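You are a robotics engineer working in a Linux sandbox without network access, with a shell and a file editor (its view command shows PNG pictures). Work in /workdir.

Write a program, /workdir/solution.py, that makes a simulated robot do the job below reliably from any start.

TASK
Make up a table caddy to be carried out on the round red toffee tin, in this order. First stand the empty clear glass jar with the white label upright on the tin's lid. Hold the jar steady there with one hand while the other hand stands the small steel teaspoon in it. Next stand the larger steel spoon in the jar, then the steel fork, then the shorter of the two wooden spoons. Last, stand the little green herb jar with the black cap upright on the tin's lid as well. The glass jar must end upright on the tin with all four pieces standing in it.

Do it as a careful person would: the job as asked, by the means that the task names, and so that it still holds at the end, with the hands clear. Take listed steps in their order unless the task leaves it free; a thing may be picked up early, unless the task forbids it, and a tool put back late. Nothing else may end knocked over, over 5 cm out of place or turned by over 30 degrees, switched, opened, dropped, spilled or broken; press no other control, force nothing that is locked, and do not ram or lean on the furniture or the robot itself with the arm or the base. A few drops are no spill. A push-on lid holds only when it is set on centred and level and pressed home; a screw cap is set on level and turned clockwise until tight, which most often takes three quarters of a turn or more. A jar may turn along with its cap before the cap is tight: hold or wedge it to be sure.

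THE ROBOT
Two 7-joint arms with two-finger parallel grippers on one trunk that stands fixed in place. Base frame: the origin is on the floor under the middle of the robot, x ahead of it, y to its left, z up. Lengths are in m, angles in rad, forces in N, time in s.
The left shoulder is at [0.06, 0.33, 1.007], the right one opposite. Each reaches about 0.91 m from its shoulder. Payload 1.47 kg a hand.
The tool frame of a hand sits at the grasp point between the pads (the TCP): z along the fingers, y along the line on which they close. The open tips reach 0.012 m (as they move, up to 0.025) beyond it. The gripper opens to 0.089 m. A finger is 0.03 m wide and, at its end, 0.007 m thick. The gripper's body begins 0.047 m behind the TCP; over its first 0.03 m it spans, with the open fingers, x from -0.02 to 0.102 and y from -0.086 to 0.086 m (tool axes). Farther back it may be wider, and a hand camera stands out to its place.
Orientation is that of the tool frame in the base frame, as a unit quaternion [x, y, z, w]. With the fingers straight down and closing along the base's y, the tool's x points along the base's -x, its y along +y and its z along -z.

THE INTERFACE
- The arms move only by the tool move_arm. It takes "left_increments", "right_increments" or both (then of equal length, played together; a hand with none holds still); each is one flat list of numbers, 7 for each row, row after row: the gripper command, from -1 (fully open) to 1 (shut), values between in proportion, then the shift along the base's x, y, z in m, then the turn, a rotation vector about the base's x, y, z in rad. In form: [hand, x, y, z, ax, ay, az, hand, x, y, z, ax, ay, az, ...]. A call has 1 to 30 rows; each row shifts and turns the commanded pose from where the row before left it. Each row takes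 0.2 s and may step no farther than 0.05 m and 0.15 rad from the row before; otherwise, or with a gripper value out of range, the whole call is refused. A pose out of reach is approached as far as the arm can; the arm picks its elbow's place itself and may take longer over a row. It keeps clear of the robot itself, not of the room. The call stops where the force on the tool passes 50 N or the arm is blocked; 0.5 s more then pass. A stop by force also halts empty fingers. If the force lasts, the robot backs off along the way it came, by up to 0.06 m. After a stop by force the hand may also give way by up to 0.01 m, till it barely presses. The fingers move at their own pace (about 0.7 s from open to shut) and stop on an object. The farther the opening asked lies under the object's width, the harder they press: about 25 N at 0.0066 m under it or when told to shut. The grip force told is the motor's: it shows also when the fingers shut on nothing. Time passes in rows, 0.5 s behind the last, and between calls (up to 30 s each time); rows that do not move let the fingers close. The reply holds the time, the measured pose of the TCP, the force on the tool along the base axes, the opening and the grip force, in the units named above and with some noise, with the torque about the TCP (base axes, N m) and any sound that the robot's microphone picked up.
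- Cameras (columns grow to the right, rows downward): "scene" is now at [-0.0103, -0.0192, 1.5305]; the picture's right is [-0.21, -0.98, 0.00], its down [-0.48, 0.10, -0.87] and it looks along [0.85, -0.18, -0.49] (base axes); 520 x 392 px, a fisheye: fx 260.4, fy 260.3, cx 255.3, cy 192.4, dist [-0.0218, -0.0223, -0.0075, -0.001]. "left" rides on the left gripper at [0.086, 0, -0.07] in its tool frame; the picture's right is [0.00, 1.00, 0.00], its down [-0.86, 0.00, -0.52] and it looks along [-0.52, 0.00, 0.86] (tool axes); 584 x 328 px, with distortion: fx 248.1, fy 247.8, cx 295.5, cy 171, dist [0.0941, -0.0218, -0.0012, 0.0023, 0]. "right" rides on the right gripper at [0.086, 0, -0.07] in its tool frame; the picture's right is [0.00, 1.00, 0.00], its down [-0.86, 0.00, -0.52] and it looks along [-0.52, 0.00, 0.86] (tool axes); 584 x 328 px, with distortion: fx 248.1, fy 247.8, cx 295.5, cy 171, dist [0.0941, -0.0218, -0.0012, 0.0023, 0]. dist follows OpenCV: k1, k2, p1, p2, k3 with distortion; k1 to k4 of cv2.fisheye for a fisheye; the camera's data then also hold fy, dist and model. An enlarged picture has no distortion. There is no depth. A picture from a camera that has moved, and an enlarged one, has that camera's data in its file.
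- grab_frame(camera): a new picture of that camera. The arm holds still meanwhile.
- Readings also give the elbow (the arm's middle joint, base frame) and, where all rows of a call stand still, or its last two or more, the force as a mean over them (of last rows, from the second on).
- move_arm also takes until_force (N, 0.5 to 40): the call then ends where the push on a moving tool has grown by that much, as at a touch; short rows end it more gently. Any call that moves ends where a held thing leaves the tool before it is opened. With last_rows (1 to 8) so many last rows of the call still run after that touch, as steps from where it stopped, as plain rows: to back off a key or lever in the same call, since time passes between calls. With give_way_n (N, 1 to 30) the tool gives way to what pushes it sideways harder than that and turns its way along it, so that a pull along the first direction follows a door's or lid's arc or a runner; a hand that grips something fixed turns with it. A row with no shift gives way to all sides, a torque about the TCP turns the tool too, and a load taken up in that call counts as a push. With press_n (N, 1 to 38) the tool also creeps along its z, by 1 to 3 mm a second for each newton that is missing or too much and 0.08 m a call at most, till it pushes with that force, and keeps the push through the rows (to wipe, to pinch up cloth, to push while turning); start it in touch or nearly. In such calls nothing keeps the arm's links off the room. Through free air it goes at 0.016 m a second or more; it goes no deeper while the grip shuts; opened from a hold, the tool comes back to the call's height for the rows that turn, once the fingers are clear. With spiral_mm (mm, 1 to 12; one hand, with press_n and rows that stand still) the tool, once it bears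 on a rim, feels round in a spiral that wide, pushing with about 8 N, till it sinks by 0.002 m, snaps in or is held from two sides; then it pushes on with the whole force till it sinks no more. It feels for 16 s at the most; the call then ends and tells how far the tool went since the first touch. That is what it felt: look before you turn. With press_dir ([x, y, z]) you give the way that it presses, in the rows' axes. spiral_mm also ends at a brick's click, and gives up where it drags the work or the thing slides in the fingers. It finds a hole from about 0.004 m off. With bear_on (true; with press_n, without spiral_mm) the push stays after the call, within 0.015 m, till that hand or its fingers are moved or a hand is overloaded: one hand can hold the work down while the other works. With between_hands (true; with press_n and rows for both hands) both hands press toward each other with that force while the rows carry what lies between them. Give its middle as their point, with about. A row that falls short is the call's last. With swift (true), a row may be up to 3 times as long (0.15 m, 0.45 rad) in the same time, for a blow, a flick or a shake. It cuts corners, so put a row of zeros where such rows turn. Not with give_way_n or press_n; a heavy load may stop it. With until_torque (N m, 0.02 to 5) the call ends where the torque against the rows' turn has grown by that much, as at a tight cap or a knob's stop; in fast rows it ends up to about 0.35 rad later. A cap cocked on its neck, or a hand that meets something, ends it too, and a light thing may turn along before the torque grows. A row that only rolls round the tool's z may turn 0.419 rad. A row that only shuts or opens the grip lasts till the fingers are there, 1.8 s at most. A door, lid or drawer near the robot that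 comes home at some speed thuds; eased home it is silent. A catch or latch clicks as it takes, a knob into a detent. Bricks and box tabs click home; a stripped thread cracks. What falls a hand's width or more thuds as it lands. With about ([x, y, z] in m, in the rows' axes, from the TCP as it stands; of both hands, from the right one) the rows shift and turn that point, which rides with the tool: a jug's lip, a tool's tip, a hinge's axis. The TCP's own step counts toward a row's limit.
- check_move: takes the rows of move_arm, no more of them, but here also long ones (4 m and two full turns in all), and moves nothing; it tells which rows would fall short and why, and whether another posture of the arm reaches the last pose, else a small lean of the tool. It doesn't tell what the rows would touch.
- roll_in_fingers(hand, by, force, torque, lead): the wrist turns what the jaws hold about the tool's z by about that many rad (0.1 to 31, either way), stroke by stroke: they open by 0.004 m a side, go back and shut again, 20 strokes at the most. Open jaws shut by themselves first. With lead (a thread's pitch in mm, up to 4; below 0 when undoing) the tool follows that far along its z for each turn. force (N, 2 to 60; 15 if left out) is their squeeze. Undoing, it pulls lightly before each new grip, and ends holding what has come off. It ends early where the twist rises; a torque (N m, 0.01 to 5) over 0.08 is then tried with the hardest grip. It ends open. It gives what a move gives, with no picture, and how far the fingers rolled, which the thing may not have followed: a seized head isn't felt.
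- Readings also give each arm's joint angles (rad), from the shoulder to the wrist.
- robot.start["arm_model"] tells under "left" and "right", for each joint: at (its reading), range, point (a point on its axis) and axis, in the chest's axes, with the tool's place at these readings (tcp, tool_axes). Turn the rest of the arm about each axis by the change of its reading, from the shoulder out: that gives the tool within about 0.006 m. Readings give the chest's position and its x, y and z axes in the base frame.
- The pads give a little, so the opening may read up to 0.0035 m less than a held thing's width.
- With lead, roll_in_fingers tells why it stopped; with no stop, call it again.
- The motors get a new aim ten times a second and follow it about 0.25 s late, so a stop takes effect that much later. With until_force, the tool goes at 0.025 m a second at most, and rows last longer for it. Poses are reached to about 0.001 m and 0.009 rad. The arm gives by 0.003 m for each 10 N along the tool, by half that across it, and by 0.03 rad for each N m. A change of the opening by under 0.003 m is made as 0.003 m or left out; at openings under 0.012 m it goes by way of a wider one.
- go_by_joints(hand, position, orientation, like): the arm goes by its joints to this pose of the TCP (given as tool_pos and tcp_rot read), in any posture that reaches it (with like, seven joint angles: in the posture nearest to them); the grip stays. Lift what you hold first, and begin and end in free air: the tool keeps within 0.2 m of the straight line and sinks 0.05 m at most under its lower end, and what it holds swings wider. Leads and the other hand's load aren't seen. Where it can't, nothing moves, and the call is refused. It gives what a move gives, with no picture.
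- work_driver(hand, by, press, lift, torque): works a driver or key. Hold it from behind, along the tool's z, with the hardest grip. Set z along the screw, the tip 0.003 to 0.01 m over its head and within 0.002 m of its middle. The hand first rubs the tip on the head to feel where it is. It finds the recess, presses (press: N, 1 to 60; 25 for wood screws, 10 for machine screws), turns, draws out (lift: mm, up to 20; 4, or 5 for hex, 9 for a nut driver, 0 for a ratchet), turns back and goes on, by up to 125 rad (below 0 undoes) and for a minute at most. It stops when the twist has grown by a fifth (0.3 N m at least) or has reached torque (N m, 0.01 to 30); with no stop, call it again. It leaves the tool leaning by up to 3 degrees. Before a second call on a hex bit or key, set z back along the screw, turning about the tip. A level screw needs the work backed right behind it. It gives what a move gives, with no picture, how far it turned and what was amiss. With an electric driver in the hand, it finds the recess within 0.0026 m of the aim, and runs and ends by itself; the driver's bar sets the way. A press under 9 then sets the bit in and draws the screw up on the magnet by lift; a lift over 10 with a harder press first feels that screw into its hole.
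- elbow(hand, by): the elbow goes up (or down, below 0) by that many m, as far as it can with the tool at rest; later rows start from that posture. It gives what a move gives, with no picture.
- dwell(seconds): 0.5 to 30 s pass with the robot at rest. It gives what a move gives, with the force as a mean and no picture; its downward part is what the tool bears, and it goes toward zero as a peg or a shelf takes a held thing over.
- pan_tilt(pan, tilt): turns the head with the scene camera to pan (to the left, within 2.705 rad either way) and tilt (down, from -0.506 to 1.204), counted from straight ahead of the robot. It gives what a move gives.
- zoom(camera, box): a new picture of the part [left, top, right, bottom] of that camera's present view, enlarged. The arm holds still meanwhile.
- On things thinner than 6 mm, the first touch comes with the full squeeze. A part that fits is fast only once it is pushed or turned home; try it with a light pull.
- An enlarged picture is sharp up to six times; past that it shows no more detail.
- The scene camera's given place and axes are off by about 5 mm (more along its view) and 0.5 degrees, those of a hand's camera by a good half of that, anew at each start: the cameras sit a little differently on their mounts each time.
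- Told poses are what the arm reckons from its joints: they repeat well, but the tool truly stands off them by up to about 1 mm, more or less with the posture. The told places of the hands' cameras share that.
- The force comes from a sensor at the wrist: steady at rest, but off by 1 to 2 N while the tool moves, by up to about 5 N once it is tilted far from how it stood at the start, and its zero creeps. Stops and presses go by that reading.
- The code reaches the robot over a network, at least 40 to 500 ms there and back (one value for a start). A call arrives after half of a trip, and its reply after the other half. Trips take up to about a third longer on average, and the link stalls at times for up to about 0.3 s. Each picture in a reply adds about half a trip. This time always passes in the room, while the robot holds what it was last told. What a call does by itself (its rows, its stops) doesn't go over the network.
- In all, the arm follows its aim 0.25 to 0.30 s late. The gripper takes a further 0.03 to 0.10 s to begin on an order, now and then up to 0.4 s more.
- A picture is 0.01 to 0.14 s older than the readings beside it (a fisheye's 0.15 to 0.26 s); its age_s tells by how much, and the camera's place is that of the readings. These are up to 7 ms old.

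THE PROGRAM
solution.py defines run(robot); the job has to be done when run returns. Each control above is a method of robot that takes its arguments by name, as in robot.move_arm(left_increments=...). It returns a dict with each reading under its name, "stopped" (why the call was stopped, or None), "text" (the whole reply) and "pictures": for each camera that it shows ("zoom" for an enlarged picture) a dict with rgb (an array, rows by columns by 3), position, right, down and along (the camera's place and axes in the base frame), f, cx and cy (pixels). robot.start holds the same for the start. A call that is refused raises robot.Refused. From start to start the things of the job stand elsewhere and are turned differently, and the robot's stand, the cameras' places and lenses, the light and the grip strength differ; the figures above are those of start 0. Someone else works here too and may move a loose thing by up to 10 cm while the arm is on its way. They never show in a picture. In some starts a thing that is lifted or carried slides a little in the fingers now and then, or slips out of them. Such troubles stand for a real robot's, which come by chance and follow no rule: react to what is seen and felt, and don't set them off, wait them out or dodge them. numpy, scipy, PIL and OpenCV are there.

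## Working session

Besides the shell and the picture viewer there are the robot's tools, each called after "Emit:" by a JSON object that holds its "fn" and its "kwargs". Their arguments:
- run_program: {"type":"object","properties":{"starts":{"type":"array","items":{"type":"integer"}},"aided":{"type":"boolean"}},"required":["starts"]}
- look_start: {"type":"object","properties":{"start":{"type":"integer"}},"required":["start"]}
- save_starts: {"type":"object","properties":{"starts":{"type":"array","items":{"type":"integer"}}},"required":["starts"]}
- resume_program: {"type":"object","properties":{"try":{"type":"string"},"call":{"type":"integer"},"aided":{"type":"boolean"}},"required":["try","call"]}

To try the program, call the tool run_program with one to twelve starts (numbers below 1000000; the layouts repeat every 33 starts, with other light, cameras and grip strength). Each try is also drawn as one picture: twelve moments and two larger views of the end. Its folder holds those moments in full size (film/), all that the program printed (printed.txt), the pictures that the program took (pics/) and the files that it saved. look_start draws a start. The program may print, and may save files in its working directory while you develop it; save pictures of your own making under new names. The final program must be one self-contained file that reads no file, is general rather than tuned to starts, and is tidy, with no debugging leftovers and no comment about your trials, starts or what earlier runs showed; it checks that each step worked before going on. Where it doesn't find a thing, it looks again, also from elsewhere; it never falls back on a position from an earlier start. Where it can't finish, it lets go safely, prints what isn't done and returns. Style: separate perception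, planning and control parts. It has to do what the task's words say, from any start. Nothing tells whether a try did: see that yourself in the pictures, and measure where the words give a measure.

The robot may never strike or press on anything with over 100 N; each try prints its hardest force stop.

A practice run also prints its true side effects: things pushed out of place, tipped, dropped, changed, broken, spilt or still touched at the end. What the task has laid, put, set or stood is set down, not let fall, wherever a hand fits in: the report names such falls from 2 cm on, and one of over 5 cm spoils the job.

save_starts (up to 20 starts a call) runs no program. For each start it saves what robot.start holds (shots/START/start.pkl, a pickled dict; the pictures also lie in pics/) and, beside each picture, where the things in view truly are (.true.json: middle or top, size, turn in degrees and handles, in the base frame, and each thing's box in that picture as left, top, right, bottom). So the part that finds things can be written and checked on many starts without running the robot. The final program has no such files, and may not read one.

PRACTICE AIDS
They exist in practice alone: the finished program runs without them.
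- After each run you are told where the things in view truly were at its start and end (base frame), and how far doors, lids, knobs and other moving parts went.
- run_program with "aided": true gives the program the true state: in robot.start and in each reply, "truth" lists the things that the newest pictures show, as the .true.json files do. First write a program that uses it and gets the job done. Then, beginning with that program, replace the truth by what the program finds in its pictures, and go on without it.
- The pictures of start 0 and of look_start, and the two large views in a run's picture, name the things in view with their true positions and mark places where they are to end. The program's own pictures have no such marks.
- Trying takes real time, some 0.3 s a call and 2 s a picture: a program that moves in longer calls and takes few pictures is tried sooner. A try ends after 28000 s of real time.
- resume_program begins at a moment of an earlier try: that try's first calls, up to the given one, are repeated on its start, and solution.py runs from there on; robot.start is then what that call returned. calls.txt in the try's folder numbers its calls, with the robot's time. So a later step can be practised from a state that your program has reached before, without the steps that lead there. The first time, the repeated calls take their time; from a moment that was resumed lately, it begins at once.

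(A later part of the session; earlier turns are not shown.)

```bash
cd /workdir; cat src/b_see2.py src/d_control.py
```

```text
# ======================================================================================
# Perception: the cameras
# ======================================================================================


def finger_lines(gap):
    """The outlines of the two finger tips as the hand's camera sees them, in the tool frame."""
    half, tip = gap / 2 + 0.0012, finger_reach(gap)
    line = np.array([(-0.015, half, tip - 0.034), (-0.015, half, tip - 0.0005), (0.015, half, tip - 0.0005),
                     (0.015, half + 0.007, tip), (0.015, half + 0.007, tip - 0.014), (0.015, half + 0.008, tip - 0.028)])
    return [resampled(line * [1, side, 1], 34) for side in (-1, 1)]


def finger_outlines(gap):
    """Points that enclose each finger with its links, in the tool frame."""
    half, tip = gap / 2, finger_reach(gap)
    return [np.array([(x, side * (half + out), tip - back) for x in (-0.015, 0.015)
                      for out, back in ((0.0, 0.0), (0.008, 0.0), (0.0, 0.06), (0.03, 0.04))]) for side in (-1, 1)]


class HandCamera:
    """It sits a little off its told place; where it sees its own open fingers tells how far."""
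    WHOLE, MIDDLE = [0, 0, 584, 328], [146, 82, 438, 246]
    OFFSETS = np.array(list(product(np.arange(-18, 19) * 0.0006, repeat=3)))

    def __init__(self):
        self.evidence = -20.0 * (self.OFFSETS ** 2).sum(1)

    def view(self, picture, point, axes, gap):
        view = View(picture)
        steps = point + segments(*finger_lines(gap)) @ axes.T
        if gap > FULL_OPENING - 0.002 and view.shows(steps[0, 0]):
            self.evidence += np.concatenate([means_along(view, steps, faint_edges, -part @ axes.T, 0.0006)[0]
                                             for part in np.array_split(self.OFFSETS, 4)])
        view.place = view.place + axes @ self.OFFSETS[self.evidence.argmax()]
        return view.without(*(point + outline @ axes.T for outline in finger_outlines(gap)))


class Sight:
    """Takes the pictures, and keeps those of the present round."""
    SCANNED = np.array([(0.56, -0.15, WORKTOP + 0.03), (0.5, 0.25, WORKTOP)])

    def __init__(self, link):
        self.link = link
        self.cameras = {"left": HandCamera(), "right": HandCamera()}
        self.whole = self.head_error = None
        self.first_views = [None] * len(self.SCANNED)
        self.head_views, self.hand_views = [], []

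    def turn_head(self):
        self.link.call("pan_tilt", pan=0.0, tilt=0.8)
        self.whole = self.link.call("grab_frame", camera="scene")["pictures"]["scene"]

    def zoom(self, camera, box):
        return self.link.call("zoom", camera=camera, box=[int(side) for side in box])["pictures"]["zoom"]

    def close_up(self, point, half, earlier=None):
        """The head's view of a square round a point, to be compared with an earlier one if that is of the same place."""
        whole = self.whole
        seen = np.array([whole["right"], whole["down"], whole["along"]]) @ (point - whole["position"])
        aside, distance = max(np.hypot(*seen[:2]), 1e-9), np.linalg.norm(seen)
        pixel = [whole["cx"], whole["cy"]] + whole["f"] * np.arcsin(aside / distance) * seen[:2] / aside
        box = np.tile(pixel, 2) + whole["f"] * half / distance * np.array([-1, -1, 1, 1])
        same = earlier is not None and np.abs(box - earlier.box).max() < 8
        box = earlier.box if same else np.clip(box, 0, whole["rgb"].shape[1::-1] * 2)
        view = View(self.zoom("scene", box))
        view.box, view.earlier = box, earlier if same else view
        if self.head_error is not None:
            view.axes = view.axes @ self.head_error.T
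        return view

    def align_head(self, as_seen, truly):
        """The head's camera is a little off its told axes; a point that a hand has seen too tells how far."""
        rays = [(point - self.whole["position"]) / np.linalg.norm(point - self.whole["position"]) for point in (as_seen, truly)]
        self.head_error = Rotation.from_rotvec(np.cross(*rays)).as_matrix()

    def scan(self):
        """Begin a round with new views of the worktop from the head."""
        self.head_views = [self.close_up(point, 0.27, first) for point, first in zip(self.SCANNED, self.first_views)]
        self.first_views = [view.earlier for view in self.head_views]
        self.hand_views = []

    def hand_view(self, arm, box=HandCamera.WHOLE):
        picture = self.zoom(arm.side, box)
        return self.cameras[arm.side].view(picture, arm.reading("tool_pos"), arm.measured_axes, arm.gap)

    def look_with(self, arm):
        self.hand_views.append(self.hand_view(arm))

    def vessel(self, shape, others, fallen=False):
        """Clear glass is too faint against the kitchen for the head to find it."""
        views = self.hand_views if shape is GLASS else self.head_views + self.hand_views
        return find_vessel(views, shape, others, fallen)

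    def pieces(self, kinds, others, anywhere=False):
        """The lying pieces that a hand's camera has seen."""
        found = find_pieces(self.head_views + self.hand_views, kinds, others, anywhere)
        return {kind: piece for kind, piece in found.items()
                if any(refined(view.without(*hulls(thing for thing in others if thing.spot[2] >= piece.spot[2])),
                               piece).rating > 1.5 for view in self.hand_views)}

    def close_look(self, arm, thing, others, from_above=False):
        """The thing as the hand's camera sees it close to where it was, or None. Only a look from above tells a vessel's yaw."""
        view = self.hand_view(arm, HandCamera.MIDDLE if from_above and thing.what is GLASS else HandCamera.WHOLE)
        if isinstance(thing, Piece):
            view = view.without(*hulls(other for other in others if other.spot[2] >= thing.spot[2]))
        fit = refined(view, thing, 0.03 if thing.what is TIN else 0.02, from_above or isinstance(thing, Piece))
        return fit.thing if fit.rating > 1.0 and agree(fit.thing, thing, 0.03 if thing.what is TIN else 0.017) else None

    def open_worktop(self, things):
        """A test for whether the head sees bare worktop, or one of the things, at and a little in front of some points."""
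        views = [view.without(*hulls(things)) for view in self.head_views]

        def is_free(points):
            points = np.concatenate([points, points - [0.035, 0.0, 0.0]])[None]
            return all(sampled(view, off_worktop, points).max() < 0.5 for view in views)

        return is_free

# ======================================================================================
# Control
# ======================================================================================

EMPTY_GAP = 0.0015        # fingers that read less than this hold nothing


class Outcome(Enum):
    DONE = "arrived"
    TOUCHED = "met something"
    LOST = "lost its load"
    FAILED = "was stopped or fell short"


class Setback(Exception):
    """A step went wrong in a way that a fresh look and another go may mend."""


class NoWay(Setback):
    """No route was found."""


class Link:
    """The robot's controls, and its newest readings."""

    def __init__(self, robot):
        self.robot, self.readings = robot, dict(robot.start)

    def call(self, control, **arguments):
        try:
            reply = getattr(self.robot, control)(**arguments)
        except self.robot.Refused as refusal:
            raise Setback(f"{control} was refused: {refusal}") from refusal
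        self.readings.update(reply)
        return reply


class Arm:
    REST_JOINTS = np.array([0.0, -0.8, 0.0, 2.2, 0.0, 1.4, 0.0])

    def __init__(self, link, side):
        self.link, self.side = link, side
        self.sign = 1 if side == "left" else -1
        self.chain = Chain(link.readings, side)
        self.rest = Pose(np.array([0.33, self.sign * 0.42, WORKTOP + 0.24]), 0.0, 0.3)
        self.rest_joints = self.chain.solve(self.REST_JOINTS, self.rest, rounds=40)
        self.opening = FULL_OPENING
        self.trail = []           # the poses passed since it took its load; empty without a load
        self.way_out = None       # the shift that gets it out of a tight place
        self.pose, self.axes = self.rest, self.rest.axes
        self.take_measured_pose()
        self.find_winding()

    def reading(self, name):
        return np.array(self.link.readings[f"{self.side}_{name}"], float)

    @property
    def joints(self):
        return self.reading("joint angles")

    @property
    def gap(self):
        return float(self.reading("finger_gap"))

    @property
    def measured_axes(self):
        return Rotation.from_quat(self.reading("tcp_rot")).as_matrix()

    @property
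    def is_parked(self):
        return self.miss(self.rest) < 0.012 and np.abs(self.joints - self.rest_joints).max() < 0.45

    def take_measured_pose(self):
        self.axes = self.measured_axes
        across, fingers = self.axes[:, 1], self.axes[:, 2]
        azimuth = nearest_angle(np.arctan2(across[0], -across[1]), self.pose.azimuth)
        self.pose = Pose(self.reading("tool_pos"), azimuth, np.arctan2(fingers @ heading(azimuth), -fingers[2]))

    def find_winding(self):
        """Count the azimuth so that turning back to zero unwinds the wrist."""
        def strain(pose):
            joints = self.chain.follow(self.joints, [pose, self.rest])
            return np.inf if joints is None else np.abs(joints - self.rest_joints).max()

        turned = [replace(self.pose, azimuth=self.pose.azimuth + turns * 2 * np.pi) for turns in (0, -1, 1)]
        self.pose = min(turned, key=strain)

    def send(self, rows, **options):
        grip = float(np.clip(1 - 2 * self.opening / FULL_OPENING, -1, 1))
        numbers = [float(number) for row in rows for number in (grip, *row)]
        return self.link.call("move_arm", **{f"{self.side}_increments": numbers}, **options)["stopped"]

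    def set_opening(self, opening):
        if opening != self.opening:
            self.opening, self.trail = opening, []
            self.send([np.zeros(6)])

    def move(self, *route, step=ROW_STEP, **options):
        """Go through the poses; the options are those of move_arm."""
        poses = steps_along([self.pose, *route], step)
        if np.linalg.norm(turn_between(self.axes, self.pose.axes)) > 0.02:
            poses.insert(0, self.pose)
        for first in range(0, len(poses), 30):
            outcome = self.run_rows(poses[first:first + 30], options)
            if outcome is not Outcome.DONE:
                return outcome
        return Outcome.DONE

    def run_rows(self, poses, options):
        passed, rows, axes = [self.pose], [], self.axes
        for pose in poses:
            turn = turn_between(axes, pose.axes)
            turn *= min(1.0, 0.148 / max(np.linalg.norm(turn), 1e-9))
            rows.append(np.r_[pose.point - passed[-1].point, turn])
            axes = Rotation.from_rotvec(turn).as_matrix() @ axes
            passed.append(pose)
        stopped = self.send(rows, **options) or ""
        point = self.reading("tool_pos")
        self.pose, self.axes, outcome = poses[-1], axes, Outcome.DONE
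        if stopped:
            self.pose = min(passed[:1] + steps_along(passed, 0.0003, 0.005), key=self.miss)
            self.axes = self.pose.axes
            outcome = Outcome.TOUCHED if "as much as was asked" in stopped else Outcome.FAILED
        elif np.linalg.norm(point - self.pose.point) > 0.006 or self.miss(self.pose) > 0.012:
            outcome = Outcome.FAILED
        if outcome is Outcome.FAILED or "press_n" in options:
            self.take_measured_pose()
        if self.trail and ("left the tool" in stopped or self.gap < EMPTY_GAP):
            self.trail, outcome = [], Outcome.LOST
        elif self.trail:
            self.trail += [*passed[1:int(np.argmin([self.miss(pose) for pose in passed]))], self.pose]
        return outcome

    def miss(self, pose):
        """How far the hand is from a pose; a turn counts as at a hand's breadth from the TCP."""
        return float(np.linalg.norm(pose.point - self.reading("tool_pos"))
                     + 0.1 * np.linalg.norm(self.measured_axes - pose.axes))

    def go(self, *route, **options):
        """A move that has to arrive."""
        outcome = self.move(*route, **options)
        if outcome is not Outcome.DONE:
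            raise Setback(f"the {self.side} hand {outcome.value}")

    def creep(self, *route):
        """A slow move among things that has to arrive without a touch."""
        self.go(*route, step=0.02, until_force=5.0)

    def feel(self, *route, force=3.0):
        """A slow move that ends at the first touch; tells whether there was one."""
        outcome = self.move(*route, step=0.02, until_force=force)
        if outcome in (Outcome.LOST, Outcome.FAILED):
            raise Setback(f"the {self.side} hand {outcome.value}")
        return outcome is Outcome.TOUCHED

    def take(self, least, most, what):
        """Shut the fingers on a thing of a known width."""
        opening = self.opening
        self.set_opening(0.0)
        if not least <= self.gap <= most:
            self.set_opening(opening)
            raise Setback(f"the fingers did not close on the {what}")
        self.trail = [self.pose]

    def let_go(self):
        self.set_opening(min(self.gap + 0.018, FULL_OPENING))

    def put_back(self):
        """Take the load back the way it came and set it down by touch."""
        start, way = self.trail[0], self.trail[:0:-1]
        if any(pose.point[2] > start.point[2] + 0.003 for pose in way):
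            self.way_out = None
            self.move(*(pose.at(max(pose.point[2], start.point[2] + 0.022)) for pose in way), step=0.02)
        if self.trail and len(way):
            self.move(self.pose.at(min(self.pose.point[2], start.point[2]) - 0.01), step=0.02, until_force=5.0)
        self.let_go()

    def park(self):
        """Put down any load, rise clear of the things and take up the rest posture."""
        if self.trail:
            self.put_back()
        if self.way_out is not None:
            self.move(self.pose.moved(self.way_out), step=0.012)
            self.way_out = None
        if self.miss(self.rest) > 0.012:
            if self.pose.point[2] < TRAVEL - 0.005:
                self.move(self.pose.at(TRAVEL), step=0.02)
            self.move(*plan_return(self))
        if not self.is_parked:
            self.link.call("go_by_joints", hand=self.side, position=self.rest.point.tolist(),
                           orientation=Rotation.from_matrix(self.rest.axes).as_quat().tolist(),
                           like=self.rest_joints.tolist())
            self.pose = self.rest
            self.take_measured_pose()
```

```bash
cd /workdir; cat src/e_job.py dev/logger.py dev/lg.py dev/data.py
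```

```text
# ======================================================================================
# The job
# ======================================================================================

STEPS = (GLASS, *KINDS, HERB)
TRIES_A_STEP, MOST_ROUNDS = 10, 45
LOOK_HEIGHT = WORKTOP + 0.36
NEAR_LOOKOUTS = ((0.66, -0.15), (0.52, -0.16), (0.5, 0.22))
FAR_LOOKOUTS = ((0.68, -0.34), (0.48, -0.38), (0.42, -0.12), (0.5, 0.02), (0.48, 0.36))


class Caddy:
    """Each round looks at the worktop afresh and takes the first step that is not done."""

    def __init__(self, robot):
        self.link = Link(robot)
        self.left, self.right = Arm(self.link, "left"), Arm(self.link, "right")
        self.sight = Sight(self.link)
        self.things = {}          # where each thing was last seen, by its shape or kind
        self.seen = set()         # those that were seen in this round
        self.in_jar = []          # the pieces that stand in the jar
        self.jar_view = None      # the last round's close-up of the jar on the lid
        self.carried = None       # the piece that was picked up in the last round
        self.signs = set()        # what speaks for its being in the jar
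        self.tries, self.pinches, self.slid = [], {kind: [] for kind in KINDS}, set()

    # ---------------------------------------------------------------- what is known

    def others(self, what):
        return [thing for other, thing in self.things.items() if other is not what]

    def vessels_seen(self, but=None):
        return [thing for thing in self.others(but) if isinstance(thing, Vessel) and thing.what in self.seen]

    def posts(self, without=None):
        """All known things but one, as obstacles."""
        posts = [entry for thing in self.others(without) for entry in posts_of(thing)]
        return posts + (contents_posts(self.things[GLASS], self.in_jar) if self.in_jar else [])

    def note(self, thing):
        if thing is not None:
            self.things[thing.what] = thing
            self.seen.add(thing.what)

    def is_done(self, step):
        if isinstance(step, Kind):
            return step in self.in_jar
        if not {TIN, step} <= self.seen or not stands_on(self.things[step], self.things[TIN]):
            return False
        return step is HERB or bool(self.in_jar) or apart(self.things[GLASS].spot, glass_seat(self.things[TIN])) < 0.016

    def arms_for(self, spot):
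        """The arm on that side of the tin, and the other one."""
        middle = self.things[TIN].spot[1] if TIN in self.things else 0.0
        return (self.left, self.right) if spot[1] > middle + 0.04 else (self.right, self.left)

    def planned(self, purpose, planner, arm, *arguments):
        """A plan from where the arm is, or else from its rest posture."""
        plan = planner(arm, *arguments)
        if plan is None and not arm.is_parked:
            arm.park()
            plan = planner(arm, *arguments)
        if plan is None:
            raise NoWay(f"there is no way to {purpose}")
        return plan

    # ---------------------------------------------------------------- looking

    def survey(self):
        """Take stock with the head while both hands are out of the way."""
        self.sight.scan()
        self.seen, known_tin = set(), self.things.get(TIN)
        for shape in (TIN, SALT, HERB):
            self.note(self.sight.vessel(shape, self.vessels_seen(), fallen=shape in self.tries))
        if known_tin and agree(known_tin, self.things[TIN], 0.006):
            self.things[TIN] = known_tin
        glass = self.things.get(GLASS)
        if glass and glass.spot[2] == LID and not glass.fallen:
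            self.jar_view = self.sight.close_up(glass.on_axis(0.09), 0.17, self.jar_view)
            fit = refined(self.jar_view, glass, 0.02, turning=False)
            if fit.rating > -0.4 and agree(fit.thing, glass, 0.007):
                self.note(glass)
            if self.carried and newly_in_jar(self.jar_view, self.carried, glass) > 0.42:
                self.add_sign(self.carried, "shows in the jar")
        self.carried = None

    def add_sign(self, kind, sign):
        """A piece counts as standing in the jar once two things speak for it."""
        self.signs.add(sign)
        if len(self.signs) >= 2:
            self.in_jar.append(kind)
            self.things.pop(kind, None)
            self.signs = set()

    def go_over(self, arm, spot, height):
        """Bring the hand's camera to over a spot, with the other hand out of the way."""
        (self.left if arm is self.right else self.right).park()
        arm.set_opening(FULL_OPENING)
        arm.go(*self.planned("look from above", plan_look, arm, spot, height, self.posts()).reach)

    def look_from(self, lookouts):
        for spot in lookouts:
            arm, _ = self.arms_for(spot)
            with suppress(NoWay):
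                self.go_over(arm, spot, LOOK_HEIGHT)
                self.sight.look_with(arm)

    def find(self, what):
        """Look with the hands' cameras: where the thing was last seen, then from ever more lookouts."""
        last = [self.things[what].spot] if what in self.things else []
        for stage, lookouts in enumerate((last, NEAR_LOOKOUTS, FAR_LOOKOUTS)):
            if what in self.seen or not len(lookouts):
                continue
            self.look_from(lookouts)
            if isinstance(what, Shape):
                self.note(self.sight.vessel(what, self.vessels_seen(what), fallen=stage == 2 or what in self.tries))
            if isinstance(what, Kind) or not any(kind in self.things for kind in KINDS):
                lying = [kind for kind in KINDS if kind not in self.in_jar]
                anywhere = stage == 2 or bool(self.pinches.get(what))
                for piece in self.sight.pieces(lying, self.vessels_seen(), anywhere).values():
                    self.note(piece)
        return what in self.seen

    def look_closely(self, arm, what, from_above=False):
        """The thing as the hand's camera sees it now, close to where it was."""
        thing = self.sight.close_look(arm, self.things[what], self.vessels_seen(what), from_above)
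        if thing is None:
            raise Setback(f"the {what.name} is not where it was seen")
        return thing

    def look_down_on(self, arm, shape):
        jar = self.things[shape]
        self.go_over(arm, jar.spot, max(jar.hull()[:, 2].max() + 0.2, LOOK_HEIGHT))
        self.note(self.look_closely(arm, shape, from_above=True))

    def check_tin(self):
        if has_moved(self.sight.close_up(self.things[TIN].on_axis(0.1), 0.17), self.things[TIN]):
            raise Setback("the tin has moved")

    def align_head(self):
        """Let a hand see the tin too, and take its word for where that is."""
        tin = self.things[TIN]
        self.go_over(self.right, tin.spot, LOOK_HEIGHT)
        truly = self.look_closely(self.right, TIN)
        self.right.park()
        self.check_tin()
        self.sight.align_head(tin.on_axis(TIN.height), truly.on_axis(TIN.height))
        self.note(truly)

    # ---------------------------------------------------------------- the jars

    def correction(self, arm, shape):
        """How far a last look on the way in moves the grip. The glass jar all but fills the jaws, and
        its place is known better from above, so for it that look only tells whether it is still there."""
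        shift = self.look_closely(arm, shape).spot - self.things[shape].spot
        return shift * (shape is not GLASS)

    def stand_jar(self, arm, shape, seat, bearings):
        """Grip the jar, bring it to over its seat and lower it till it meets the lid."""
        if self.things[shape].period:
            self.look_down_on(arm, shape)
        plan = self.planned(f"the {shape.name}", plan_jar, arm, self.things[shape], seat, bearings, self.posts(shape))
        high, hover, grip = plan.reach
        arm.set_opening(jar_opening(shape))
        arm.go(high)
        arm.go(hover, step=0.02)
        shift = self.correction(arm, shape)
        arm.creep(hover.moved(shift), grip.moved(shift))
        arm.take(2 * shape.radius - 0.005, 2 * shape.radius + 0.004, shape.name)
        arm.go(arm.pose.moved(0.015 * UP), plan.carry[0].moved(shift), *plan.carry[1:-2], step=0.022)
        arm.way_out = -0.07 * heading(plan.carry[-1].azimuth) if shape is HERB else None
        arm.go(*plan.carry[-2:], step=0.022)
        self.check_tin()
        if not arm.feel(arm.pose.moved(-0.034 * UP), force=4.0):
            raise Setback(f"the {shape.name} did not meet the lid")
        arm.let_go()
        self.things[shape] = Vessel(shape, seat, arm.pose.azimuth)

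    def stand_glass(self):
        arm, _ = self.arms_for(self.things[GLASS].spot)
        self.stand_jar(arm, GLASS, glass_seat(self.things[TIN]), -arm.sign * deg([0, 12, 24, 85, 100]))

    def stand_herb(self):
        arm, _ = self.arms_for(self.things[HERB].spot)
        glass = self.things[GLASS]
        seat = herb_seat(self.things[TIN], glass, arm.sign)
        self.stand_jar(arm, HERB, seat, azimuth_of(glass.spot - seat) + deg([0, 15, -15]))

    # ---------------------------------------------------------------- the cutlery

    def steady_glass(self, arm):
        self.look_down_on(arm, GLASS)
        arm.park()
        high, back, grip = self.planned("steady the glass jar", plan_steadying, arm, self.things[GLASS]).reach
        arm.go(high, back)
        self.look_closely(arm, GLASS)
        arm.way_out = -0.09 * heading(grip.azimuth)
        arm.creep(grip)
        arm.take(2 * GLASS.radius - 0.005, 2 * GLASS.radius + 0.004, GLASS.name)

    def hover_over(self, arm, kind, plan):
        """Go to over the piece, look at it once more, and give the hover and grip poses for it."""
        arm.set_opening(PINCH_OPENING)
        arm.go(plan.reach[0])
        arm.creep(plan.reach[1])
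        self.note(self.look_closely(arm, kind))
        return plan.pinch.reach(self.things[kind], arm.pose.azimuth)

    def slide_into_the_open(self, arm, kind):
        is_free = self.sight.open_worktop(self.vessels_seen())
        plan = self.planned(f"the {kind.name}", plan_slide, arm, self.things[kind], self.posts(kind), is_free)
        hover, press = self.hover_over(arm, kind, plan)
        arm.set_opening(0.0)
        if not arm.feel(hover, press.moved(-0.004 * UP)) or arm.pose.point[2] > press.point[2] + 0.022:
            raise Setback(f"the finger did not come down on the {kind.name}")
        shift = plan.carry[0].point - plan.reach[-1].point
        arm.move(arm.pose.moved(shift), step=0.008, press_n=4.0)
        self.things[kind] = shifted(self.things[kind], shift)

    def pick_up_piece(self, arm, kind, plan):
        hover, grip = self.hover_over(arm, kind, plan)
        self.pinches[kind].append(plan.pinch)
        if not arm.feel(hover, grip.moved(-0.006 * UP)) or arm.pose.point[2] > grip.point[2] + 0.01:
            raise Setback(f"the fingers did not get down beside the {kind.name}")
        arm.take(EMPTY_GAP, 0.016, kind.name)
        self.carried, self.signs = kind, set()
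        arm.go(arm.pose.moved(0.015 * UP), arm.pose.at(TRAVEL), step=0.02)
        return plan.pinch.held_spine(self.things[kind])

    def measure_held_piece(self, arm, kind, spine, way):
        """Show the piece to the head from two sides, to learn how it now sits in the fingers."""
        middle, view, poses = self.things[GLASS].on_axis(0.2) + [0.0, arm.sign * 0.04, 0.0], None, []
        for route in (way[:-1], way[-1:]):
            arm.go(*route)
            view = self.sight.close_up(middle, 0.17, view)
            poses.append(arm.pose)
        rating, spine = fit_held(view, poses, kind, spine)
        if rating < 0.35:
            raise Setback(f"the {kind.name} is not to be seen in the fingers")
        return spine

    def lower_into_jar(self, arm, kind, spine):
        """Feel down to the jar's floor, at another place if something is in the way."""
        azimuth = arm.pose.azimuth
        for aside in (0.0, 0.01, -0.01):
            entry = entry_poses(self.things[GLASS], azimuth, spine, aside)
            arm.go(entry[0], step=0.015)
            arm.way_out = -0.05 * heading(azimuth) + 0.02 * UP
            arm.feel(*entry[1:])
            if arm.pose.to_base(spine[0])[2] < LID + 0.03:
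                return
        raise Setback(f"the {kind.name} did not go down to the jar's floor")

    def stand_piece(self, kind):
        arm, other = self.arms_for(self.things[kind].spot)
        other.park()
        if kind is TEASPOON:
            arm.park()
        try:
            plan = self.planned(f"the {kind.name}", plan_piece, arm, self.things[kind], self.things[GLASS],
                                self.posts(kind), 0.001 if kind in self.slid else 0.005, self.pinches[kind])
        except NoWay:
            self.slid.add(kind)
            self.slide_into_the_open(arm, kind)
            return
        if kind is TEASPOON:
            self.steady_glass(other)
        spine = self.pick_up_piece(arm, kind, plan)
        self.lower_into_jar(arm, kind, self.measure_held_piece(arm, kind, spine, plan.carry[1:]))
        arm.let_go()
        self.add_sign(kind, "was let go on the jar's floor")

    # ---------------------------------------------------------------- the whole

    def clear_hands(self):
        """The hand that steadies the jar lets go last."""
        for arm in sorted((self.left, self.right), key=lambda arm: len(arm.trail) == 1):
            arm.park()

    def take_step(self, step):
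        if isinstance(step, Kind) and not self.find(step):
            self.add_sign(step, "lies nowhere")
            if not self.is_done(step):
                raise Setback(f"the {step.name} is not to be seen")
        elif isinstance(step, Kind):
            self.stand_piece(step)
        elif step not in self.seen:
            raise Setback(f"the {step.name} is not to be seen")
        elif step is GLASS:
            self.stand_glass()
        else:
            self.stand_herb()

    def play_round(self):
        """Tells whether there is more to be done, and hope of doing it."""
        self.clear_hands()
        self.survey()
        if not self.find(TIN):
            raise Setback("the toffee tin is not to be seen")
        if self.sight.head_error is None:
            self.align_head()
            return True
        self.find(GLASS)
        self.find(HERB)
        step = next((step for step in STEPS if not self.is_done(step)), None)
        upset = step is GLASS and GLASS in self.seen and self.in_jar
        if step is None or upset or self.tries.count(step) >= TRIES_A_STEP:
            return False
        self.tries.append(step)
        self.take_step(step)
        return True

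    def make(self):
        self.sight.turn_head()
        for _ in range(MOST_ROUNDS):
            try:
                if not self.play_round():
                    break
            except Setback as setback:
                print(f"Setback: {setback}.")
        with suppress(Setback):
            self.clear_hands()
        undone = [step.name for step in STEPS if not self.is_done(step)]
        print(f"Not in place: {', '.join(undone)}." if undone else "The caddy is made up.")


def run(robot):
    Caddy(robot).make()


class _Logged:
    def __init__(s,robot):
        s._r=robot; s.start=robot.start; s.Refused=robot.Refused; s._f=open('log.jsonl','w'); s._n=0; s._put('start',{},robot.start)
    def _put(s,name,k,r):
        import json,sys,time
        f=sys._getframe(2); st=[]
        while f: st.append(f.f_code.co_name+':'+str(f.f_lineno)); f=f.f_back
        d={a:b for a,b in r.items() if a not in('pictures','text','arm_model')}
        d.update(n=s._n,call=name,args={a:(len(b)//7 if a.endswith('increments') else b) for a,b in k.items()},stack=st,pics=list(r.get('pictures',{})),heard=[l for l in r.get('text','').split('\n') if 'heard' in l],cpu=time.process_time())
        s._f.write(json.dumps(d,default=lambda o:o.tolist())+'\n'); s._f.flush(); s._n+=1
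    def __getattr__(s,name):
        def f(**k):
            r=getattr(s._r,name)(**k); s._put(name,k,r); return r
        return f
_run=run
def run(robot): _run(_Logged(robot))
import sys,json,glob,numpy as np
from scipy.spatial.transform import Rotation as R
def log(run): return [json.loads(l) for l in open(glob.glob(f'/workdir/runs/{run}*')[0]+'/log.jsonl')]
def pose(d,h):
    M=R.from_quat(d[h+'_tcp_rot']).as_matrix(); az=np.arctan2(M[0,1],-M[1,1]); l=np.arctan2(M[:2,2]@[np.cos(az),np.sin(az)],-M[2,2])
    return '%s(%.3f %.3f %.3f|%4.0f %2.0f) g%.1f F%s'%(h[0].upper(),*d[h+'_tool_pos'],np.degrees(az),np.degrees(l),d[h+'_finger_gap']*1e3,np.round(d[h+'_force']).astype(int).tolist())
def shots(run):
    """calls with pictures: (log entry, picture path, last readings)"""
    d=glob.glob(f'/workdir/runs/{run}*')[0]; P=[f[:-4] for f in sorted(glob.glob(d+'/pics/*.png'),key=lambda f:int(f.split('/')[-1].split('_')[0])) if not f.split('/')[-1].startswith('000_')]
    out=[]; last={}; L=log(run)
    for e in L:
        if 'left_tool_pos' in e: last=e
        if e['n'] and e['pics']: out.append((e,last))
    P=P[len(P)-len(out):]
    return [(e,p,l) for (e,l),p in zip(out,P)]
def fn(e): return [s.split(':')[0] for s in e['stack']]
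if __name__=='__main__':
    L=log(sys.argv[1]); a,b=int(sys.argv[2]),int(sys.argv[3]); names=sys.argv[4:]
    for d in L[a:b]:
        st=[s for s in d['stack'] if s.split(':')[0] not in('f','call','send','run_rows','move','attempt','make','run','<module>','_run')][:3]
        s='%d %s %s'%(d['n'],d['call'][:6],'<'.join(x.split(':')[0][:9] if i<len(st)-1 else x for i,x in enumerate(st[:2])))
        if 'left_tool_pos' in d and d['call']!='pan_tilt':
            hs=[h for h in('left','right') if h+'_increments' in d['args'] or d['args'].get('hand')==h]
            s+=' t%.0f '%d['clock']+' '.join(pose(d,h) for h in hs)+(' STOP '+d['stopped'][:28] if d.get('stopped') else '')+(' '+str(d['heard'])[:30] if d['heard'] else '')
        for t in d.get('truth',[]):
            if t['name'] in names and 'centre' in t and d['pics']: s+=' [%s %s %.0f]'%(t['name'][:5],np.round(t['centre'],3).tolist(),t['yaw'])
        print(s)
"""all logged pictures as pinhole pictures with the truth known at that time"""
import sys,glob,pickle,os
from common import *
from lg import *
def pinhole(p):
    if p.get('dist') is None or p.get('model')=='fisheye': return p
    K=np.array([[p['f'],0,p['cx']],[0,p['fy'],p['cy']],[0,0,1]]); K2=np.array([[255.9,0,296.8],[0,255.9,169.8],[0,0,1]])
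    m=cv2.initUndistortRectifyMap(K,np.array(p['dist'],float),None,K2,(584,327),cv2.CV_32FC2)[0]
    return dict(p,rgb=cv2.remap(p['rgb'],m,None,cv2.INTER_CUBIC,borderMode=cv2.BORDER_REPLICATE),f=255.9,fy=255.9,cx=296.8,cy=169.8,dist=None)
def records(run):
    out=[]; T={}; byn={e['n']:(p,l) for e,p,l in shots(run)}
    for e in log(run):
        seen=set()
        for t in e.get('truth',[]):
            if 'centre' in t: T[t['name']]=t; seen.add(t['name'])
            elif 'top' in t: T[t['name']+' top']=t
        if e['n'] in byn:
            p,l=byn[e['n']]; out.append(dict(run=run,n=e['n'],cam=e['args']['camera'],box=e['args'].get('box'),path=p,fn=fn(e),T=dict(T),seen=seen,last={k:v for k,v in l.items() if k!='truth'}))
    return out
def pic(r): return pinhole(load(r['path']))
def runs(*pre): return [d.split('/')[-1] for p in pre for d in sorted(glob.glob(f'/workdir/runs/{p}*'))]
def allrec(*pre): return [r for run in runs(*pre) for r in records(run)]
import sol
from sol import *
NAMES={TIN:'tin of toffees',GLASS:'glass jar',HERB:'spice jar',SALT:'salt canister',**{k:k.name for k in KINDS}}
def true(r,w):
    t=r['T'].get(NAMES[w])
    if not t and w is SALT and 'salt lid' not in r['T']: t=dict(centre=np.array(truth(int(r['run'].split('start')[1])%33)['short wooden spoon']['centre'])+[0.288,-0.262,0],foot_top_z=[0.91],yaw=0)
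    if not t and w is SALT and 'salt lid' in r['T']: t=dict(r['T']['salt lid'],foot_top_z=[0.91])
    if not t: return None
    z=t['foot_top_z'][0]; spot=at_height(t['centre'],WORKTOP if z<0.96 else LID); yaw=deg(t['yaw'])
    if z>0.92 and not (abs(z-LID)<0.002 and isinstance(w,Shape)): return None
    if isinstance(w,Kind): return Piece(w,spot,yaw+(np.pi/2 if w.wooden else 0))
    if t.get('tilt',0)>60: return Vessel(w,spot,azimuth_of(np.array(t['centre'])-r['T']['glass jar top']['top']) if w is GLASS else yaw,True)
    return Vessel(w,spot,yaw)
def crop(v,things,half=0.07,size=300,centre=None):
    c=centre if centre is not None else things[0].spot+(things[0].shape.height/2*UP if isinstance(things[0],Vessel) else 0)
    uv=v.project(c); h=half*v.focal/v.to_camera(c)[2]; k=size/2/h
    im=cv2.warpAffine(v.rgb,np.float32([[k,0,size/2-k*uv[0]],[0,k,size/2-k*uv[1]]]),(size,size),flags=cv2.INTER_CUBIC)
    im=np.clip(im.astype(float)*120/max(np.percentile(im,70),20),0,255).astype(np.uint8)
    for t,col in zip(things,((0,255,255),(255,0,255),(255,255,0))):
        for nm,pt in parts_of(v,t,60).items():
            if nm in ('outline','rim','handle edge','head edge'):
                for p in v.project(pt[:,0]): cv2.circle(im,tuple(int(x) for x in np.round(((p-uv)*k+size/2)*16)),14,col,-1,cv2.LINE_AA,4)
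    return im
def tool(r):
    l=r['last']; s=r['cam']; return np.array(l[s+'_tool_pos']),Rotation.from_quat(l[s+'_tcp_rot']).as_matrix(),l[s+'_finger_gap']
def views(run):
    """calibrated views of a run (cached)"""
    f=f'/tmp/views/{run}.pkl'; os.makedirs('/tmp/views',exist_ok=True)
    if not os.path.exists(f):
        V=views0(run); head=None
        for r,v in V:
            if r['cam']=='scene' and head is None:
                t=true(r,TIN); g=sightings([v],[t],[t.spot],1)[0][1]; a,b=[(x.spot+0.078*UP-v.place)/np.linalg.norm(x.spot+0.078*UP-v.place) for x in (g,t)]
                head=Rotation.from_rotvec(np.cross(a,b)).as_matrix()
            if r['cam']=='scene': v.axes=v.axes@head.T
            elif not r['box']: v.visible[:,:4]=v.visible[:,-6:]=v.visible[:3]=v.visible[-3:]=0
        pickle.dump([(r,v.place,v.axes,v.visible.astype(bool)) for r,v in V],open(f,'wb'))
    out=[]
    for r,p,A,vis in pickle.load(open(f,'rb')):
        v=View(pic(r)); v.place,v.axes,v.visible=p,A,vis.astype(np.float32); out.append((r,v))
        if r['cam']=='scene': v.earlier=next(w for q,w in out if q['cam']=='scene' and q['box']==r['box'])
    return out
def views0(run):
    C={'left':HandCamera(),'right':HandCamera()}; out=[]; R=records(run)
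    for r in R:
        if r['cam']=='scene':
            if r['box']: out.append((r,View(pic(r))))
        elif r['box'] and r['box'][0]>0:
            v=View(pic(r)); c=C[r['cam']]; v.place=v.place+tool(r)[1]@c.OFFSETS[c.evidence.argmax()]; out.append((r,v))
        else:
            c=C[r['cam']]; out.append((r,c.view(pic(r),*tool(r)))); r['off']=c.OFFSETS[c.evidence.argmax()]; r['ev']=c.evidence.max()
    return out
```

```bash
cd /workdir; ls runs/013_start3 runs/012_start3; cat runs/012_start3/printed.txt; python3 dev/lg.py 012_start3 88 230 teaspoon | cut -c1-170
```

```text
runs/012_start3:
calls.txt
film
film.png
log.jsonl
pics
printed.txt
solution.py

runs/013_start3:
calls.txt
film
film.png
log.jsonl
pics
printed.txt
solution.py
Setback: the fingers did not close on the teaspoon.
Setback: the right hand lost its load.
Setback: there is no way to the teaspoon.
Setback: the teaspoon is not where it was seen.
Setback: there is no way to the teaspoon.
Setback: the teaspoon is not where it was seen.
Setback: there is no way to the teaspoon.
Setback: the right hand was stopped or fell short.
Not in place: teaspoon, spoon, fork, short wooden spoon, herb jar.
88 move_a go<steady_gl t261 L(0.495 0.069 1.038| -91 85) g88.9 F[0, 0, 0]
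89 zoom zoom<hand_view [teasp [0.638, -0.21, 0.917] 1]
90 move_a go<creep t266 L(0.495 -0.000 1.037| -91 85) g88.9 F[0, 1, 0]
91 move_a set_openi<take t268 L(0.495 -0.000 1.037| -91 85) g83.6 F[0, 1, 0]
92 move_a set_openi<hover_ove t270 R(0.328 -0.420 1.149|   0 17) g30.4 F[0, 1, 0]
93 move_a go<hover_ove t277 R(0.592 -0.211 1.115|-178  0) g30.4 F[0, 0, 0]
94 move_a go<creep t282 R(0.591 -0.210 1.023|-178  0) g30.4 F[0, 0, 0]
95 zoom zoom<hand_view [teasp [0.638, -0.21, 0.917] 1]
96 move_a feel<pick_up_p t287 R(0.591 -0.210 0.935|-179  0) g30.4 F[0, 0, 1] STOP stopped in row 6 (right hand
97 move_a set_openi<take t288 R(0.590 -0.210 0.935|-179  0) g8.7 F[0, 0, 2]
98 move_a go<pick_up_p t290 R(0.591 -0.209 0.987|-179  0) g0.0 F[0, 0, 0] STOP stopped in row 4 (right hand
99 move_a park<clear_han t292 R(0.591 -0.210 1.115|-179  0) g0.0 F[0, 0, 0]
100 move_a park<clear_han t299 R(0.329 -0.420 1.149|   0 17) g0.0 F[0, 0, 0]
101 go_by_ park<clear_han t303 R(0.330 -0.420 1.150|   0 17) g0.0 F[0, 1, 0]
102 move_a set_openi<let_go t304 L(0.494 -0.000 1.037| -91 85) g88.9 F[0, 0, 0]
103 move_a park<clear_han t306 L(0.495 0.089 1.036| -91 85) g88.9 F[0, 0, 0]
104 move_a park<clear_han t308 L(0.495 0.089 1.117| -91 85) g88.9 F[0, 1, 0]
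105 move_a park<clear_han t313 L(0.329 0.419 1.153|   0 18) g88.9 F[0, 0, 0]
106 zoom zoom<close_up [teasp [0.64, -0.206, 0.917] 13]
107 zoom zoom<close_up [teasp [0.64, -0.206, 0.917] 13]
108 zoom zoom<close_up [teasp [0.64, -0.206, 0.917] 13]
109 move_a set_openi<go_over t316 R(0.330 -0.420 1.150|   0 17) g88.9 F[0, 1, 0]
110 move_a go<go_over t319 R(0.600 -0.209 1.166|  -0 31) g88.9 F[0, 0, 1]
111 zoom zoom<hand_view [teasp [0.64, -0.206, 0.917] 13]
112 move_a park<stand_pie t346 R(0.330 -0.420 1.150|   0 17) g88.9 F[0, 1, 1]
113 move_a set_openi<hover_ove t348 R(0.330 -0.420 1.150|  -0 17) g29.6 F[0, 0, 0]
114 move_a go<hover_ove t351 R(0.648 -0.202 1.115| -78 -0) g29.6 F[0, 0, 0]
115 move_a go<creep t356 R(0.648 -0.203 1.024| -78 -0) g29.6 F[0, 0, 0]
116 zoom zoom<hand_view [teasp [0.64, -0.206, 0.917] 13]
117 move_a set_openi<slide_int t357 R(0.648 -0.203 1.024| -77 -0) g0.0 F[0, 0, 0]
118 move_a feel<slide_int t362 R(0.648 -0.205 0.947| -76 -0) g0.0 F[0, 0, 1] STOP stopped in row 6 (right hand
119 move_a slide_int<stand_pie t364 R(0.650 -0.156 0.944| -76  0) g0.0 F[0, 0, 0]
120 move_a park<clear_han t366 R(0.650 -0.156 1.116| -76 -0) g0.0 F[0, 0, 0]
121 move_a park<clear_han t370 R(0.330 -0.419 1.150|   0 17) g0.0 F[-1, 0, 1]
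122 zoom zoom<close_up [teasp [0.636, -0.179, 0.918] 27]
123 zoom zoom<close_up [teasp [0.636, -0.179, 0.918] 27]
124 zoom zoom<close_up [teasp [0.636, -0.179, 0.918] 27]
125 move_a set_openi<go_over t374 R(0.330 -0.419 1.150|   0 17) g88.9 F[0, 1, 0]
126 move_a go<go_over t377 R(0.606 -0.156 1.165|   0 31) g88.9 F[0, 1, 0]
127 zoom zoom<hand_view [teasp [0.636, -0.179, 0.918] 27]
128 move_a park<stand_pie t404 R(0.329 -0.419 1.149|   0 17) g88.9 F[0, 0, 0]
129 zoom zoom<close_up [teasp [0.636, -0.179, 0.918] 27]
130 zoom zoom<close_up [teasp [0.636, -0.179, 0.918] 27]
131 zoom zoom<close_up [teasp [0.636, -0.179, 0.918] 27]
132 move_a go<go_over t410 L(0.416 0.173 1.168|   0 32) g88.9 F[0, 0, 0]
133 zoom zoom<hand_view [teasp [0.636, -0.179, 0.918] 27]
134 move_a park<stand_pie t436 L(0.328 0.419 1.153|   0 18) g88.9 F[0, 0, 0]
135 move_a go<go_over t440 L(0.456 -0.007 1.201|   1 32) g88.9 F[1, 1, 1]
136 zoom zoom<hand_view [teasp [0.636, -0.179, 0.918] 27]
137 move_a park<steady_gl t444 L(0.329 0.420 1.153|   0 18) g88.9 F[1, 0, 0]
138 move_a go<steady_gl t448 L(0.495 0.068 1.037| -90 86) g88.9 F[0, 1, 0]
139 zoom zoom<hand_view [teasp [0.636, -0.179, 0.918] 27]
140 move_a go<creep t452 L(0.494 -0.001 1.038| -90 85) g88.9 F[0, 1, 0]
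141 move_a set_openi<take t454 L(0.494 -0.001 1.038| -90 85) g83.6 F[0, 1, 0]
142 move_a set_openi<hover_ove t456 R(0.329 -0.419 1.149|   0 17) g29.6 F[0, 0, 1]
143 move_a go<hover_ove t460 R(0.592 -0.213 1.114|-144 -0) g29.6 F[0, 0, 1]
144 move_a go<creep t465 R(0.592 -0.213 1.021|-144 -0) g29.6 F[0, 0, 0]
145 zoom zoom<hand_view [teasp [0.636, -0.179, 0.918] 27]
146 move_a park<clear_han t467 R(0.592 -0.214 1.113|-144 -0) g29.6 F[0, 0, 0]
147 move_a park<clear_han t473 R(0.329 -0.420 1.148|   0 17) g29.6 F[0, 0, 0]
148 move_a set_openi<let_go t474 L(0.494 -0.001 1.038| -90 86) g88.9 F[0, 1, 0]
149 move_a park<clear_han t476 L(0.495 0.089 1.038| -90 85) g88.9 F[0, 1, 0]
150 move_a park<clear_han t478 L(0.494 0.088 1.118| -90 85) g88.9 F[0, 1, 0]
151 move_a park<clear_han t482 L(0.329 0.421 1.154|   0 18) g88.9 F[0, 1, 0]
152 zoom zoom<close_up [teasp [0.636, -0.179, 0.918] 27]
153 zoom zoom<close_up [teasp [0.636, -0.179, 0.918] 27]
154 zoom zoom<close_up [teasp [0.636, -0.179, 0.918] 27]
155 move_a set_openi<go_over t485 R(0.329 -0.419 1.148|   0 17) g88.9 F[0, 0, 0]
156 move_a go<go_over t489 R(0.591 -0.187 1.164|  -0 31) g88.9 F[0, 1, 1]
157 zoom zoom<hand_view [teasp [0.636, -0.179, 0.918] 27]
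158 move_a park<stand_pie t522 R(0.328 -0.420 1.147|   0 17) g88.9 F[0, 1, 0]
159 zoom zoom<close_up [teasp [0.636, -0.179, 0.918] 27]
160 zoom zoom<close_up [teasp [0.636, -0.179, 0.918] 27]
161 zoom zoom<close_up [teasp [0.636, -0.179, 0.918] 27]
162 move_a go<go_over t527 L(0.415 0.175 1.168|   0 31) g88.9 F[0, 0, 0]
163 zoom zoom<hand_view [teasp [0.636, -0.179, 0.918] 27]
164 move_a park<stand_pie t555 L(0.328 0.421 1.153|   0 18) g88.9 F[0, 0, 1]
165 move_a go<go_over t558 L(0.455 -0.007 1.202|   1 31) g88.9 F[0, 0, 1]
166 zoom zoom<hand_view [teasp [0.636, -0.179, 0.918] 27]
167 move_a park<steady_gl t562 L(0.327 0.421 1.154|   0 18) g88.9 F[0, 0, 1]
168 move_a go<steady_gl t567 L(0.494 0.070 1.039| -90 86) g88.9 F[0, 1, 0]
169 zoom zoom<hand_view [teasp [0.636, -0.179, 0.918] 27]
170 move_a go<creep t571 L(0.493 -0.001 1.039| -90 85) g88.9 F[0, 1, 0]
171 move_a set_openi<take t572 L(0.493 -0.000 1.038| -90 85) g83.6 F[0, 1, 1]
172 move_a set_openi<hover_ove t575 R(0.330 -0.420 1.148|   0 17) g29.6 F[0, 0, 1]
173 move_a go<hover_ove t580 R(0.592 -0.214 1.112|-144 -0) g29.6 F[0, 0, 0]
174 move_a go<creep t584 R(0.592 -0.215 1.020|-144 -0) g29.6 F[0, 0, 0]
175 zoom zoom<hand_view [teasp [0.636, -0.179, 0.918] 27]
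176 move_a park<clear_han t586 R(0.591 -0.214 1.111|-144 -0) g29.6 F[0, 0, 1]
177 move_a park<clear_han t592 R(0.329 -0.419 1.146|   0 17) g29.6 F[0, 1, 0]
178 move_a set_openi<let_go t593 L(0.493 -0.001 1.038| -90 85) g88.9 F[0, 1, 0]
179 move_a park<clear_han t595 L(0.493 0.089 1.038| -90 85) g88.9 F[0, 1, 0]
180 move_a park<clear_han t597 L(0.494 0.089 1.119| -90 85) g88.9 F[0, 1, 0]
181 move_a park<clear_han t602 L(0.328 0.422 1.154|   0 18) g88.9 F[1, 1, 1]
182 zoom zoom<close_up [teasp [0.636, -0.179, 0.918] 27]
183 zoom zoom<close_up [teasp [0.636, -0.179, 0.918] 27]
184 zoom zoom<close_up [teasp [0.636, -0.179, 0.918] 27]
185 move_a set_openi<go_over t605 R(0.329 -0.420 1.146|   0 17) g88.9 F[0, 1, 0]
186 move_a go<go_over t608 R(0.591 -0.187 1.163|   0 31) g88.9 F[0, 1, 1]
187 zoom zoom<hand_view [teasp [0.636, -0.179, 0.918] 27]
188 move_a park<stand_pie t642 R(0.330 -0.420 1.146|   0 17) g88.9 F[0, 0, 1]
189 zoom zoom<close_up [teasp [0.636, -0.179, 0.918] 27]
190 zoom zoom<close_up [teasp [0.636, -0.179, 0.918] 27]
191 zoom zoom<close_up [teasp [0.636, -0.179, 0.918] 27]
192 move_a go<go_over t647 L(0.414 0.177 1.169|   1 31) g88.9 F[1, 1, 1]
193 zoom zoom<hand_view [teasp [0.636, -0.179, 0.918] 27]
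194 move_a park<stand_pie t669 L(0.327 0.422 1.154|   0 17) g88.9 F[1, 1, 0]
195 move_a go<go_over t673 L(0.454 -0.006 1.202|   0 32) g88.9 F[1, 0, 1]
196 zoom zoom<hand_view [teasp [0.636, -0.179, 0.918] 27]
197 move_a park<steady_gl t677 L(0.328 0.422 1.154|   0 18) g88.9 F[1, 0, 0]
198 move_a go<steady_gl t682 L(0.497 0.070 1.038| -93 85) g88.9 F[0, 2, 0]
199 zoom zoom<hand_view [teasp [0.636, -0.179, 0.918] 27]
200 move_a go<creep t686 L(0.492 -0.001 1.038| -93 85) g88.9 F[0, 2, 0]
201 move_a set_openi<take t687 L(0.492 -0.001 1.039| -93 85) g83.2 F[0, 1, 0]
202 move_a set_openi<hover_ove t690 R(0.330 -0.420 1.146|   0 17) g29.6 F[0, 1, 1]
203 move_a go<hover_ove t695 R(0.591 -0.212 1.109|-144  0) g29.6 F[0, 0, 0]
204 move_a park<clear_han t696 R(0.592 -0.212 1.116|-144  0) g29.6 F[0, 0, 0]
205 move_a park<clear_han t701 R(0.330 -0.421 1.150|   0 17) g29.6 F[0, 0, 0]
206 go_by_ park<clear_han t703 R(0.330 -0.420 1.150|  -0 17) g29.6 F[0, 1, 1]
207 move_a set_openi<let_go t704 L(0.492 -0.001 1.038| -93 85) g88.9 F[0, 1, 0]
208 move_a park<clear_han t706 L(0.498 0.088 1.038| -93 85) g88.9 F[0, 1, 0]
209 move_a park<clear_han t708 L(0.498 0.089 1.119| -93 85) g88.9 F[0, 1, 0]
210 move_a park<clear_han t713 L(0.330 0.421 1.153|   0 17) g88.9 F[1, 1, 0]
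211 zoom zoom<close_up [teasp [0.636, -0.179, 0.918] 27]
212 zoom zoom<close_up [teasp [0.636, -0.179, 0.918] 27]
213 zoom zoom<close_up [teasp [0.636, -0.179, 0.918] 27]
```

```bash
cd /workdir; cat dev/common.py; ls shots | head -50 | tr '\n' ' '; ls runs/012_start3/pics | head -12; cat runs/012_start3/pics/002*.json | head -c 900; echo; head -c 1500 runs/012_start3/calls.txt
```

```text
import json,pickle,glob,numpy as np
def truth(s):
    d={}
    for c in ('scene','right','left'):
        for t in json.load(open(f'/workdir/shots/{s}/pics/000_{c}.true.json'))['things']:
            if 'centre' in t: d[t['name']]=t
    return d
def start(s): return pickle.load(open(f'/workdir/shots/{s}/start.pkl','rb'))
import cv2
from base import View
def load(path):
    p=json.load(open(path+'.json')); p['rgb']=cv2.imread(path+'.png')[:,:,::-1].copy(); return p
def ortho(v,c,half,z,res,hy=None):
    hy=hy or half
    xs=np.arange(half,-half,-res); ys=np.arange(hy,-hy,-res)
    X,Y=np.meshgrid(xs+c[0],ys+c[1],indexing='ij')
    uv=v.project(np.stack([X,Y,np.full_like(X,z)],-1)).astype(np.float32)
    return cv2.remap(v.rgb,uv[...,0],uv[...,1],cv2.INTER_LINEAR)
def show(name,*ims,fx=1):
    h=max(i.shape[0] for i in ims)
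    ims=[np.dstack([i]*3) if i.ndim==2 else i for i in ims]
    im=np.hstack([np.pad(i,((0,h-i.shape[0]),(0,2),(0,0))) for i in ims])
    if fx!=1: im=cv2.resize(im,None,fx=fx,fy=fx,interpolation=cv2.INTER_CUBIC if fx>1 else cv2.INTER_AREA)
    cv2.imwrite(name,im[:,:,::-1])
def sheet(name,ims,cols,fx=1):
    h=max(i.shape[0] for i in ims); w=max(i.shape[1] for i in ims)
    ims=[np.dstack([i]*3) if i.ndim==2 else i for i in ims]
    ims=[np.pad(i,((0,h-i.shape[0]+2),(0,w-i.shape[1]+2),(0,0))) for i in ims]
    while len(ims)%cols: ims.append(np.zeros_like(ims[0]))
    im=np.vstack([np.hstack(ims[k:k+cols]) for k in range(0,len(ims),cols)])
    if fx!=1: im=cv2.resize(im,None,fx=fx,fy=fx,interpolation=cv2.INTER_CUBIC if fx>1 else cv2.INTER_AREA)
    cv2.imwrite(name,im[:,:,::-1])
def pics(run):
    d=glob.glob(f'/workdir/runs/{run}*')[0]
    return [f[:-4] for f in sorted(glob.glob(d+'/pics/*.png'))]
0 1 10 11 12 13 14 15 16 17 18 19 2 20 21 22 23 24 25 26 27 28 29 3 30 31 32 33 34 35 4 5 6 7 8 9 000_left.json
000_left.png
000_right.json
000_right.png
000_scene.json
000_scene.png
002_scene.json
002_scene.png
007_zoom.json
007_zoom.png
008_zoom.json
008_zoom.png
{"position": [-0.0188, -0.0, 1.5054], "right": [-0.0004, -1.0, 0.0], "down": [-0.7158, 0.0003, -0.6983], "along": [0.6983, -0.0002, -0.7158], "f": 260.4, "cx": 255.3, "cy": 192.4, "fy": 260.3, "dist": [-0.0218, -0.0223, -0.0075, -0.001], "model": "fisheye", "age_s": 0.228}
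1 1.3 s pan_tilt
2 1.5 s grab_frame
3 8.1 s move_arm
4 15.0 s move_arm
5 15.2 s zoom
6 15.5 s zoom
7 19.3 s move_arm
8 19.5 s zoom
9 22.9 s move_arm
10 23.1 s zoom
11 23.5 s zoom
12 23.7 s zoom
13 27.6 s move_arm
14 27.8 s zoom
15 29.6 s move_arm
16 29.7 s zoom
17 32.4 s move_arm
18 34.5 s move_arm
19 34.7 s zoom
20 57.6 s move_arm
21 61.8 s move_arm
22 62.0 s zoom
23 66.5 s move_arm
24 68.0 s move_arm
25 68.2 s zoom
26 72.5 s move_arm
27 74.2 s move_arm
28 76.9 s move_arm
29 80.0 s move_arm
30 80.2 s zoom
31 82.3 s move_arm
32 83.2 s move_arm
33 84.8 s move_arm
34 89.5 s move_arm
35 91.7 s go_by_joints
36 91.9 s zoom
37 92.1 s zoom
38 92.9 s zoom
39 95.6 s move_arm
40 95.8 s zoom
41 110.2 s move_arm
42 112.3 s move_arm
43 116.6 s move_arm
44 121.0 s move_arm
45 121.2 s zoom
46 122.5 s move_arm
47 126.9 s move_arm
48 129.4 s move_arm
49 132.1 s move_arm
50 136.5 s move_arm
51 136.7 s zoom
52 137.0 s zoom
53 137.8 s zoom
54 139.5 s move_arm
55 142.9 s move_arm
56 143.1 s zoom
57 158.0 s move_arm
58 162.5 s move_arm
59 162.7 s zoom
60 166.3 s move_arm
61 171.6 s move_arm
62 171.8 s zoom
63 175.4 s move_arm
64 177.1 s move_arm
65 178.8 s move_arm
66 184.7 s move_arm
67 189.1 s move_arm
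68 189.2 s zoom
69 194.1 s move_arm
70 195.4 s move_arm
71 196.5 s move_arm
72 199.0 s move_arm
73 205.6 s move_arm
74 206.7 s move_arm
75 209.0 s move_arm
76 210.7 s move_arm
77 215.4 s move_arm
78 215.6 s zoom
79 215.9 s zoom
80 216.8 s zoom
81 218.3 s move_arm
82 221.1 s move_arm
83 221.2 s zoo
```

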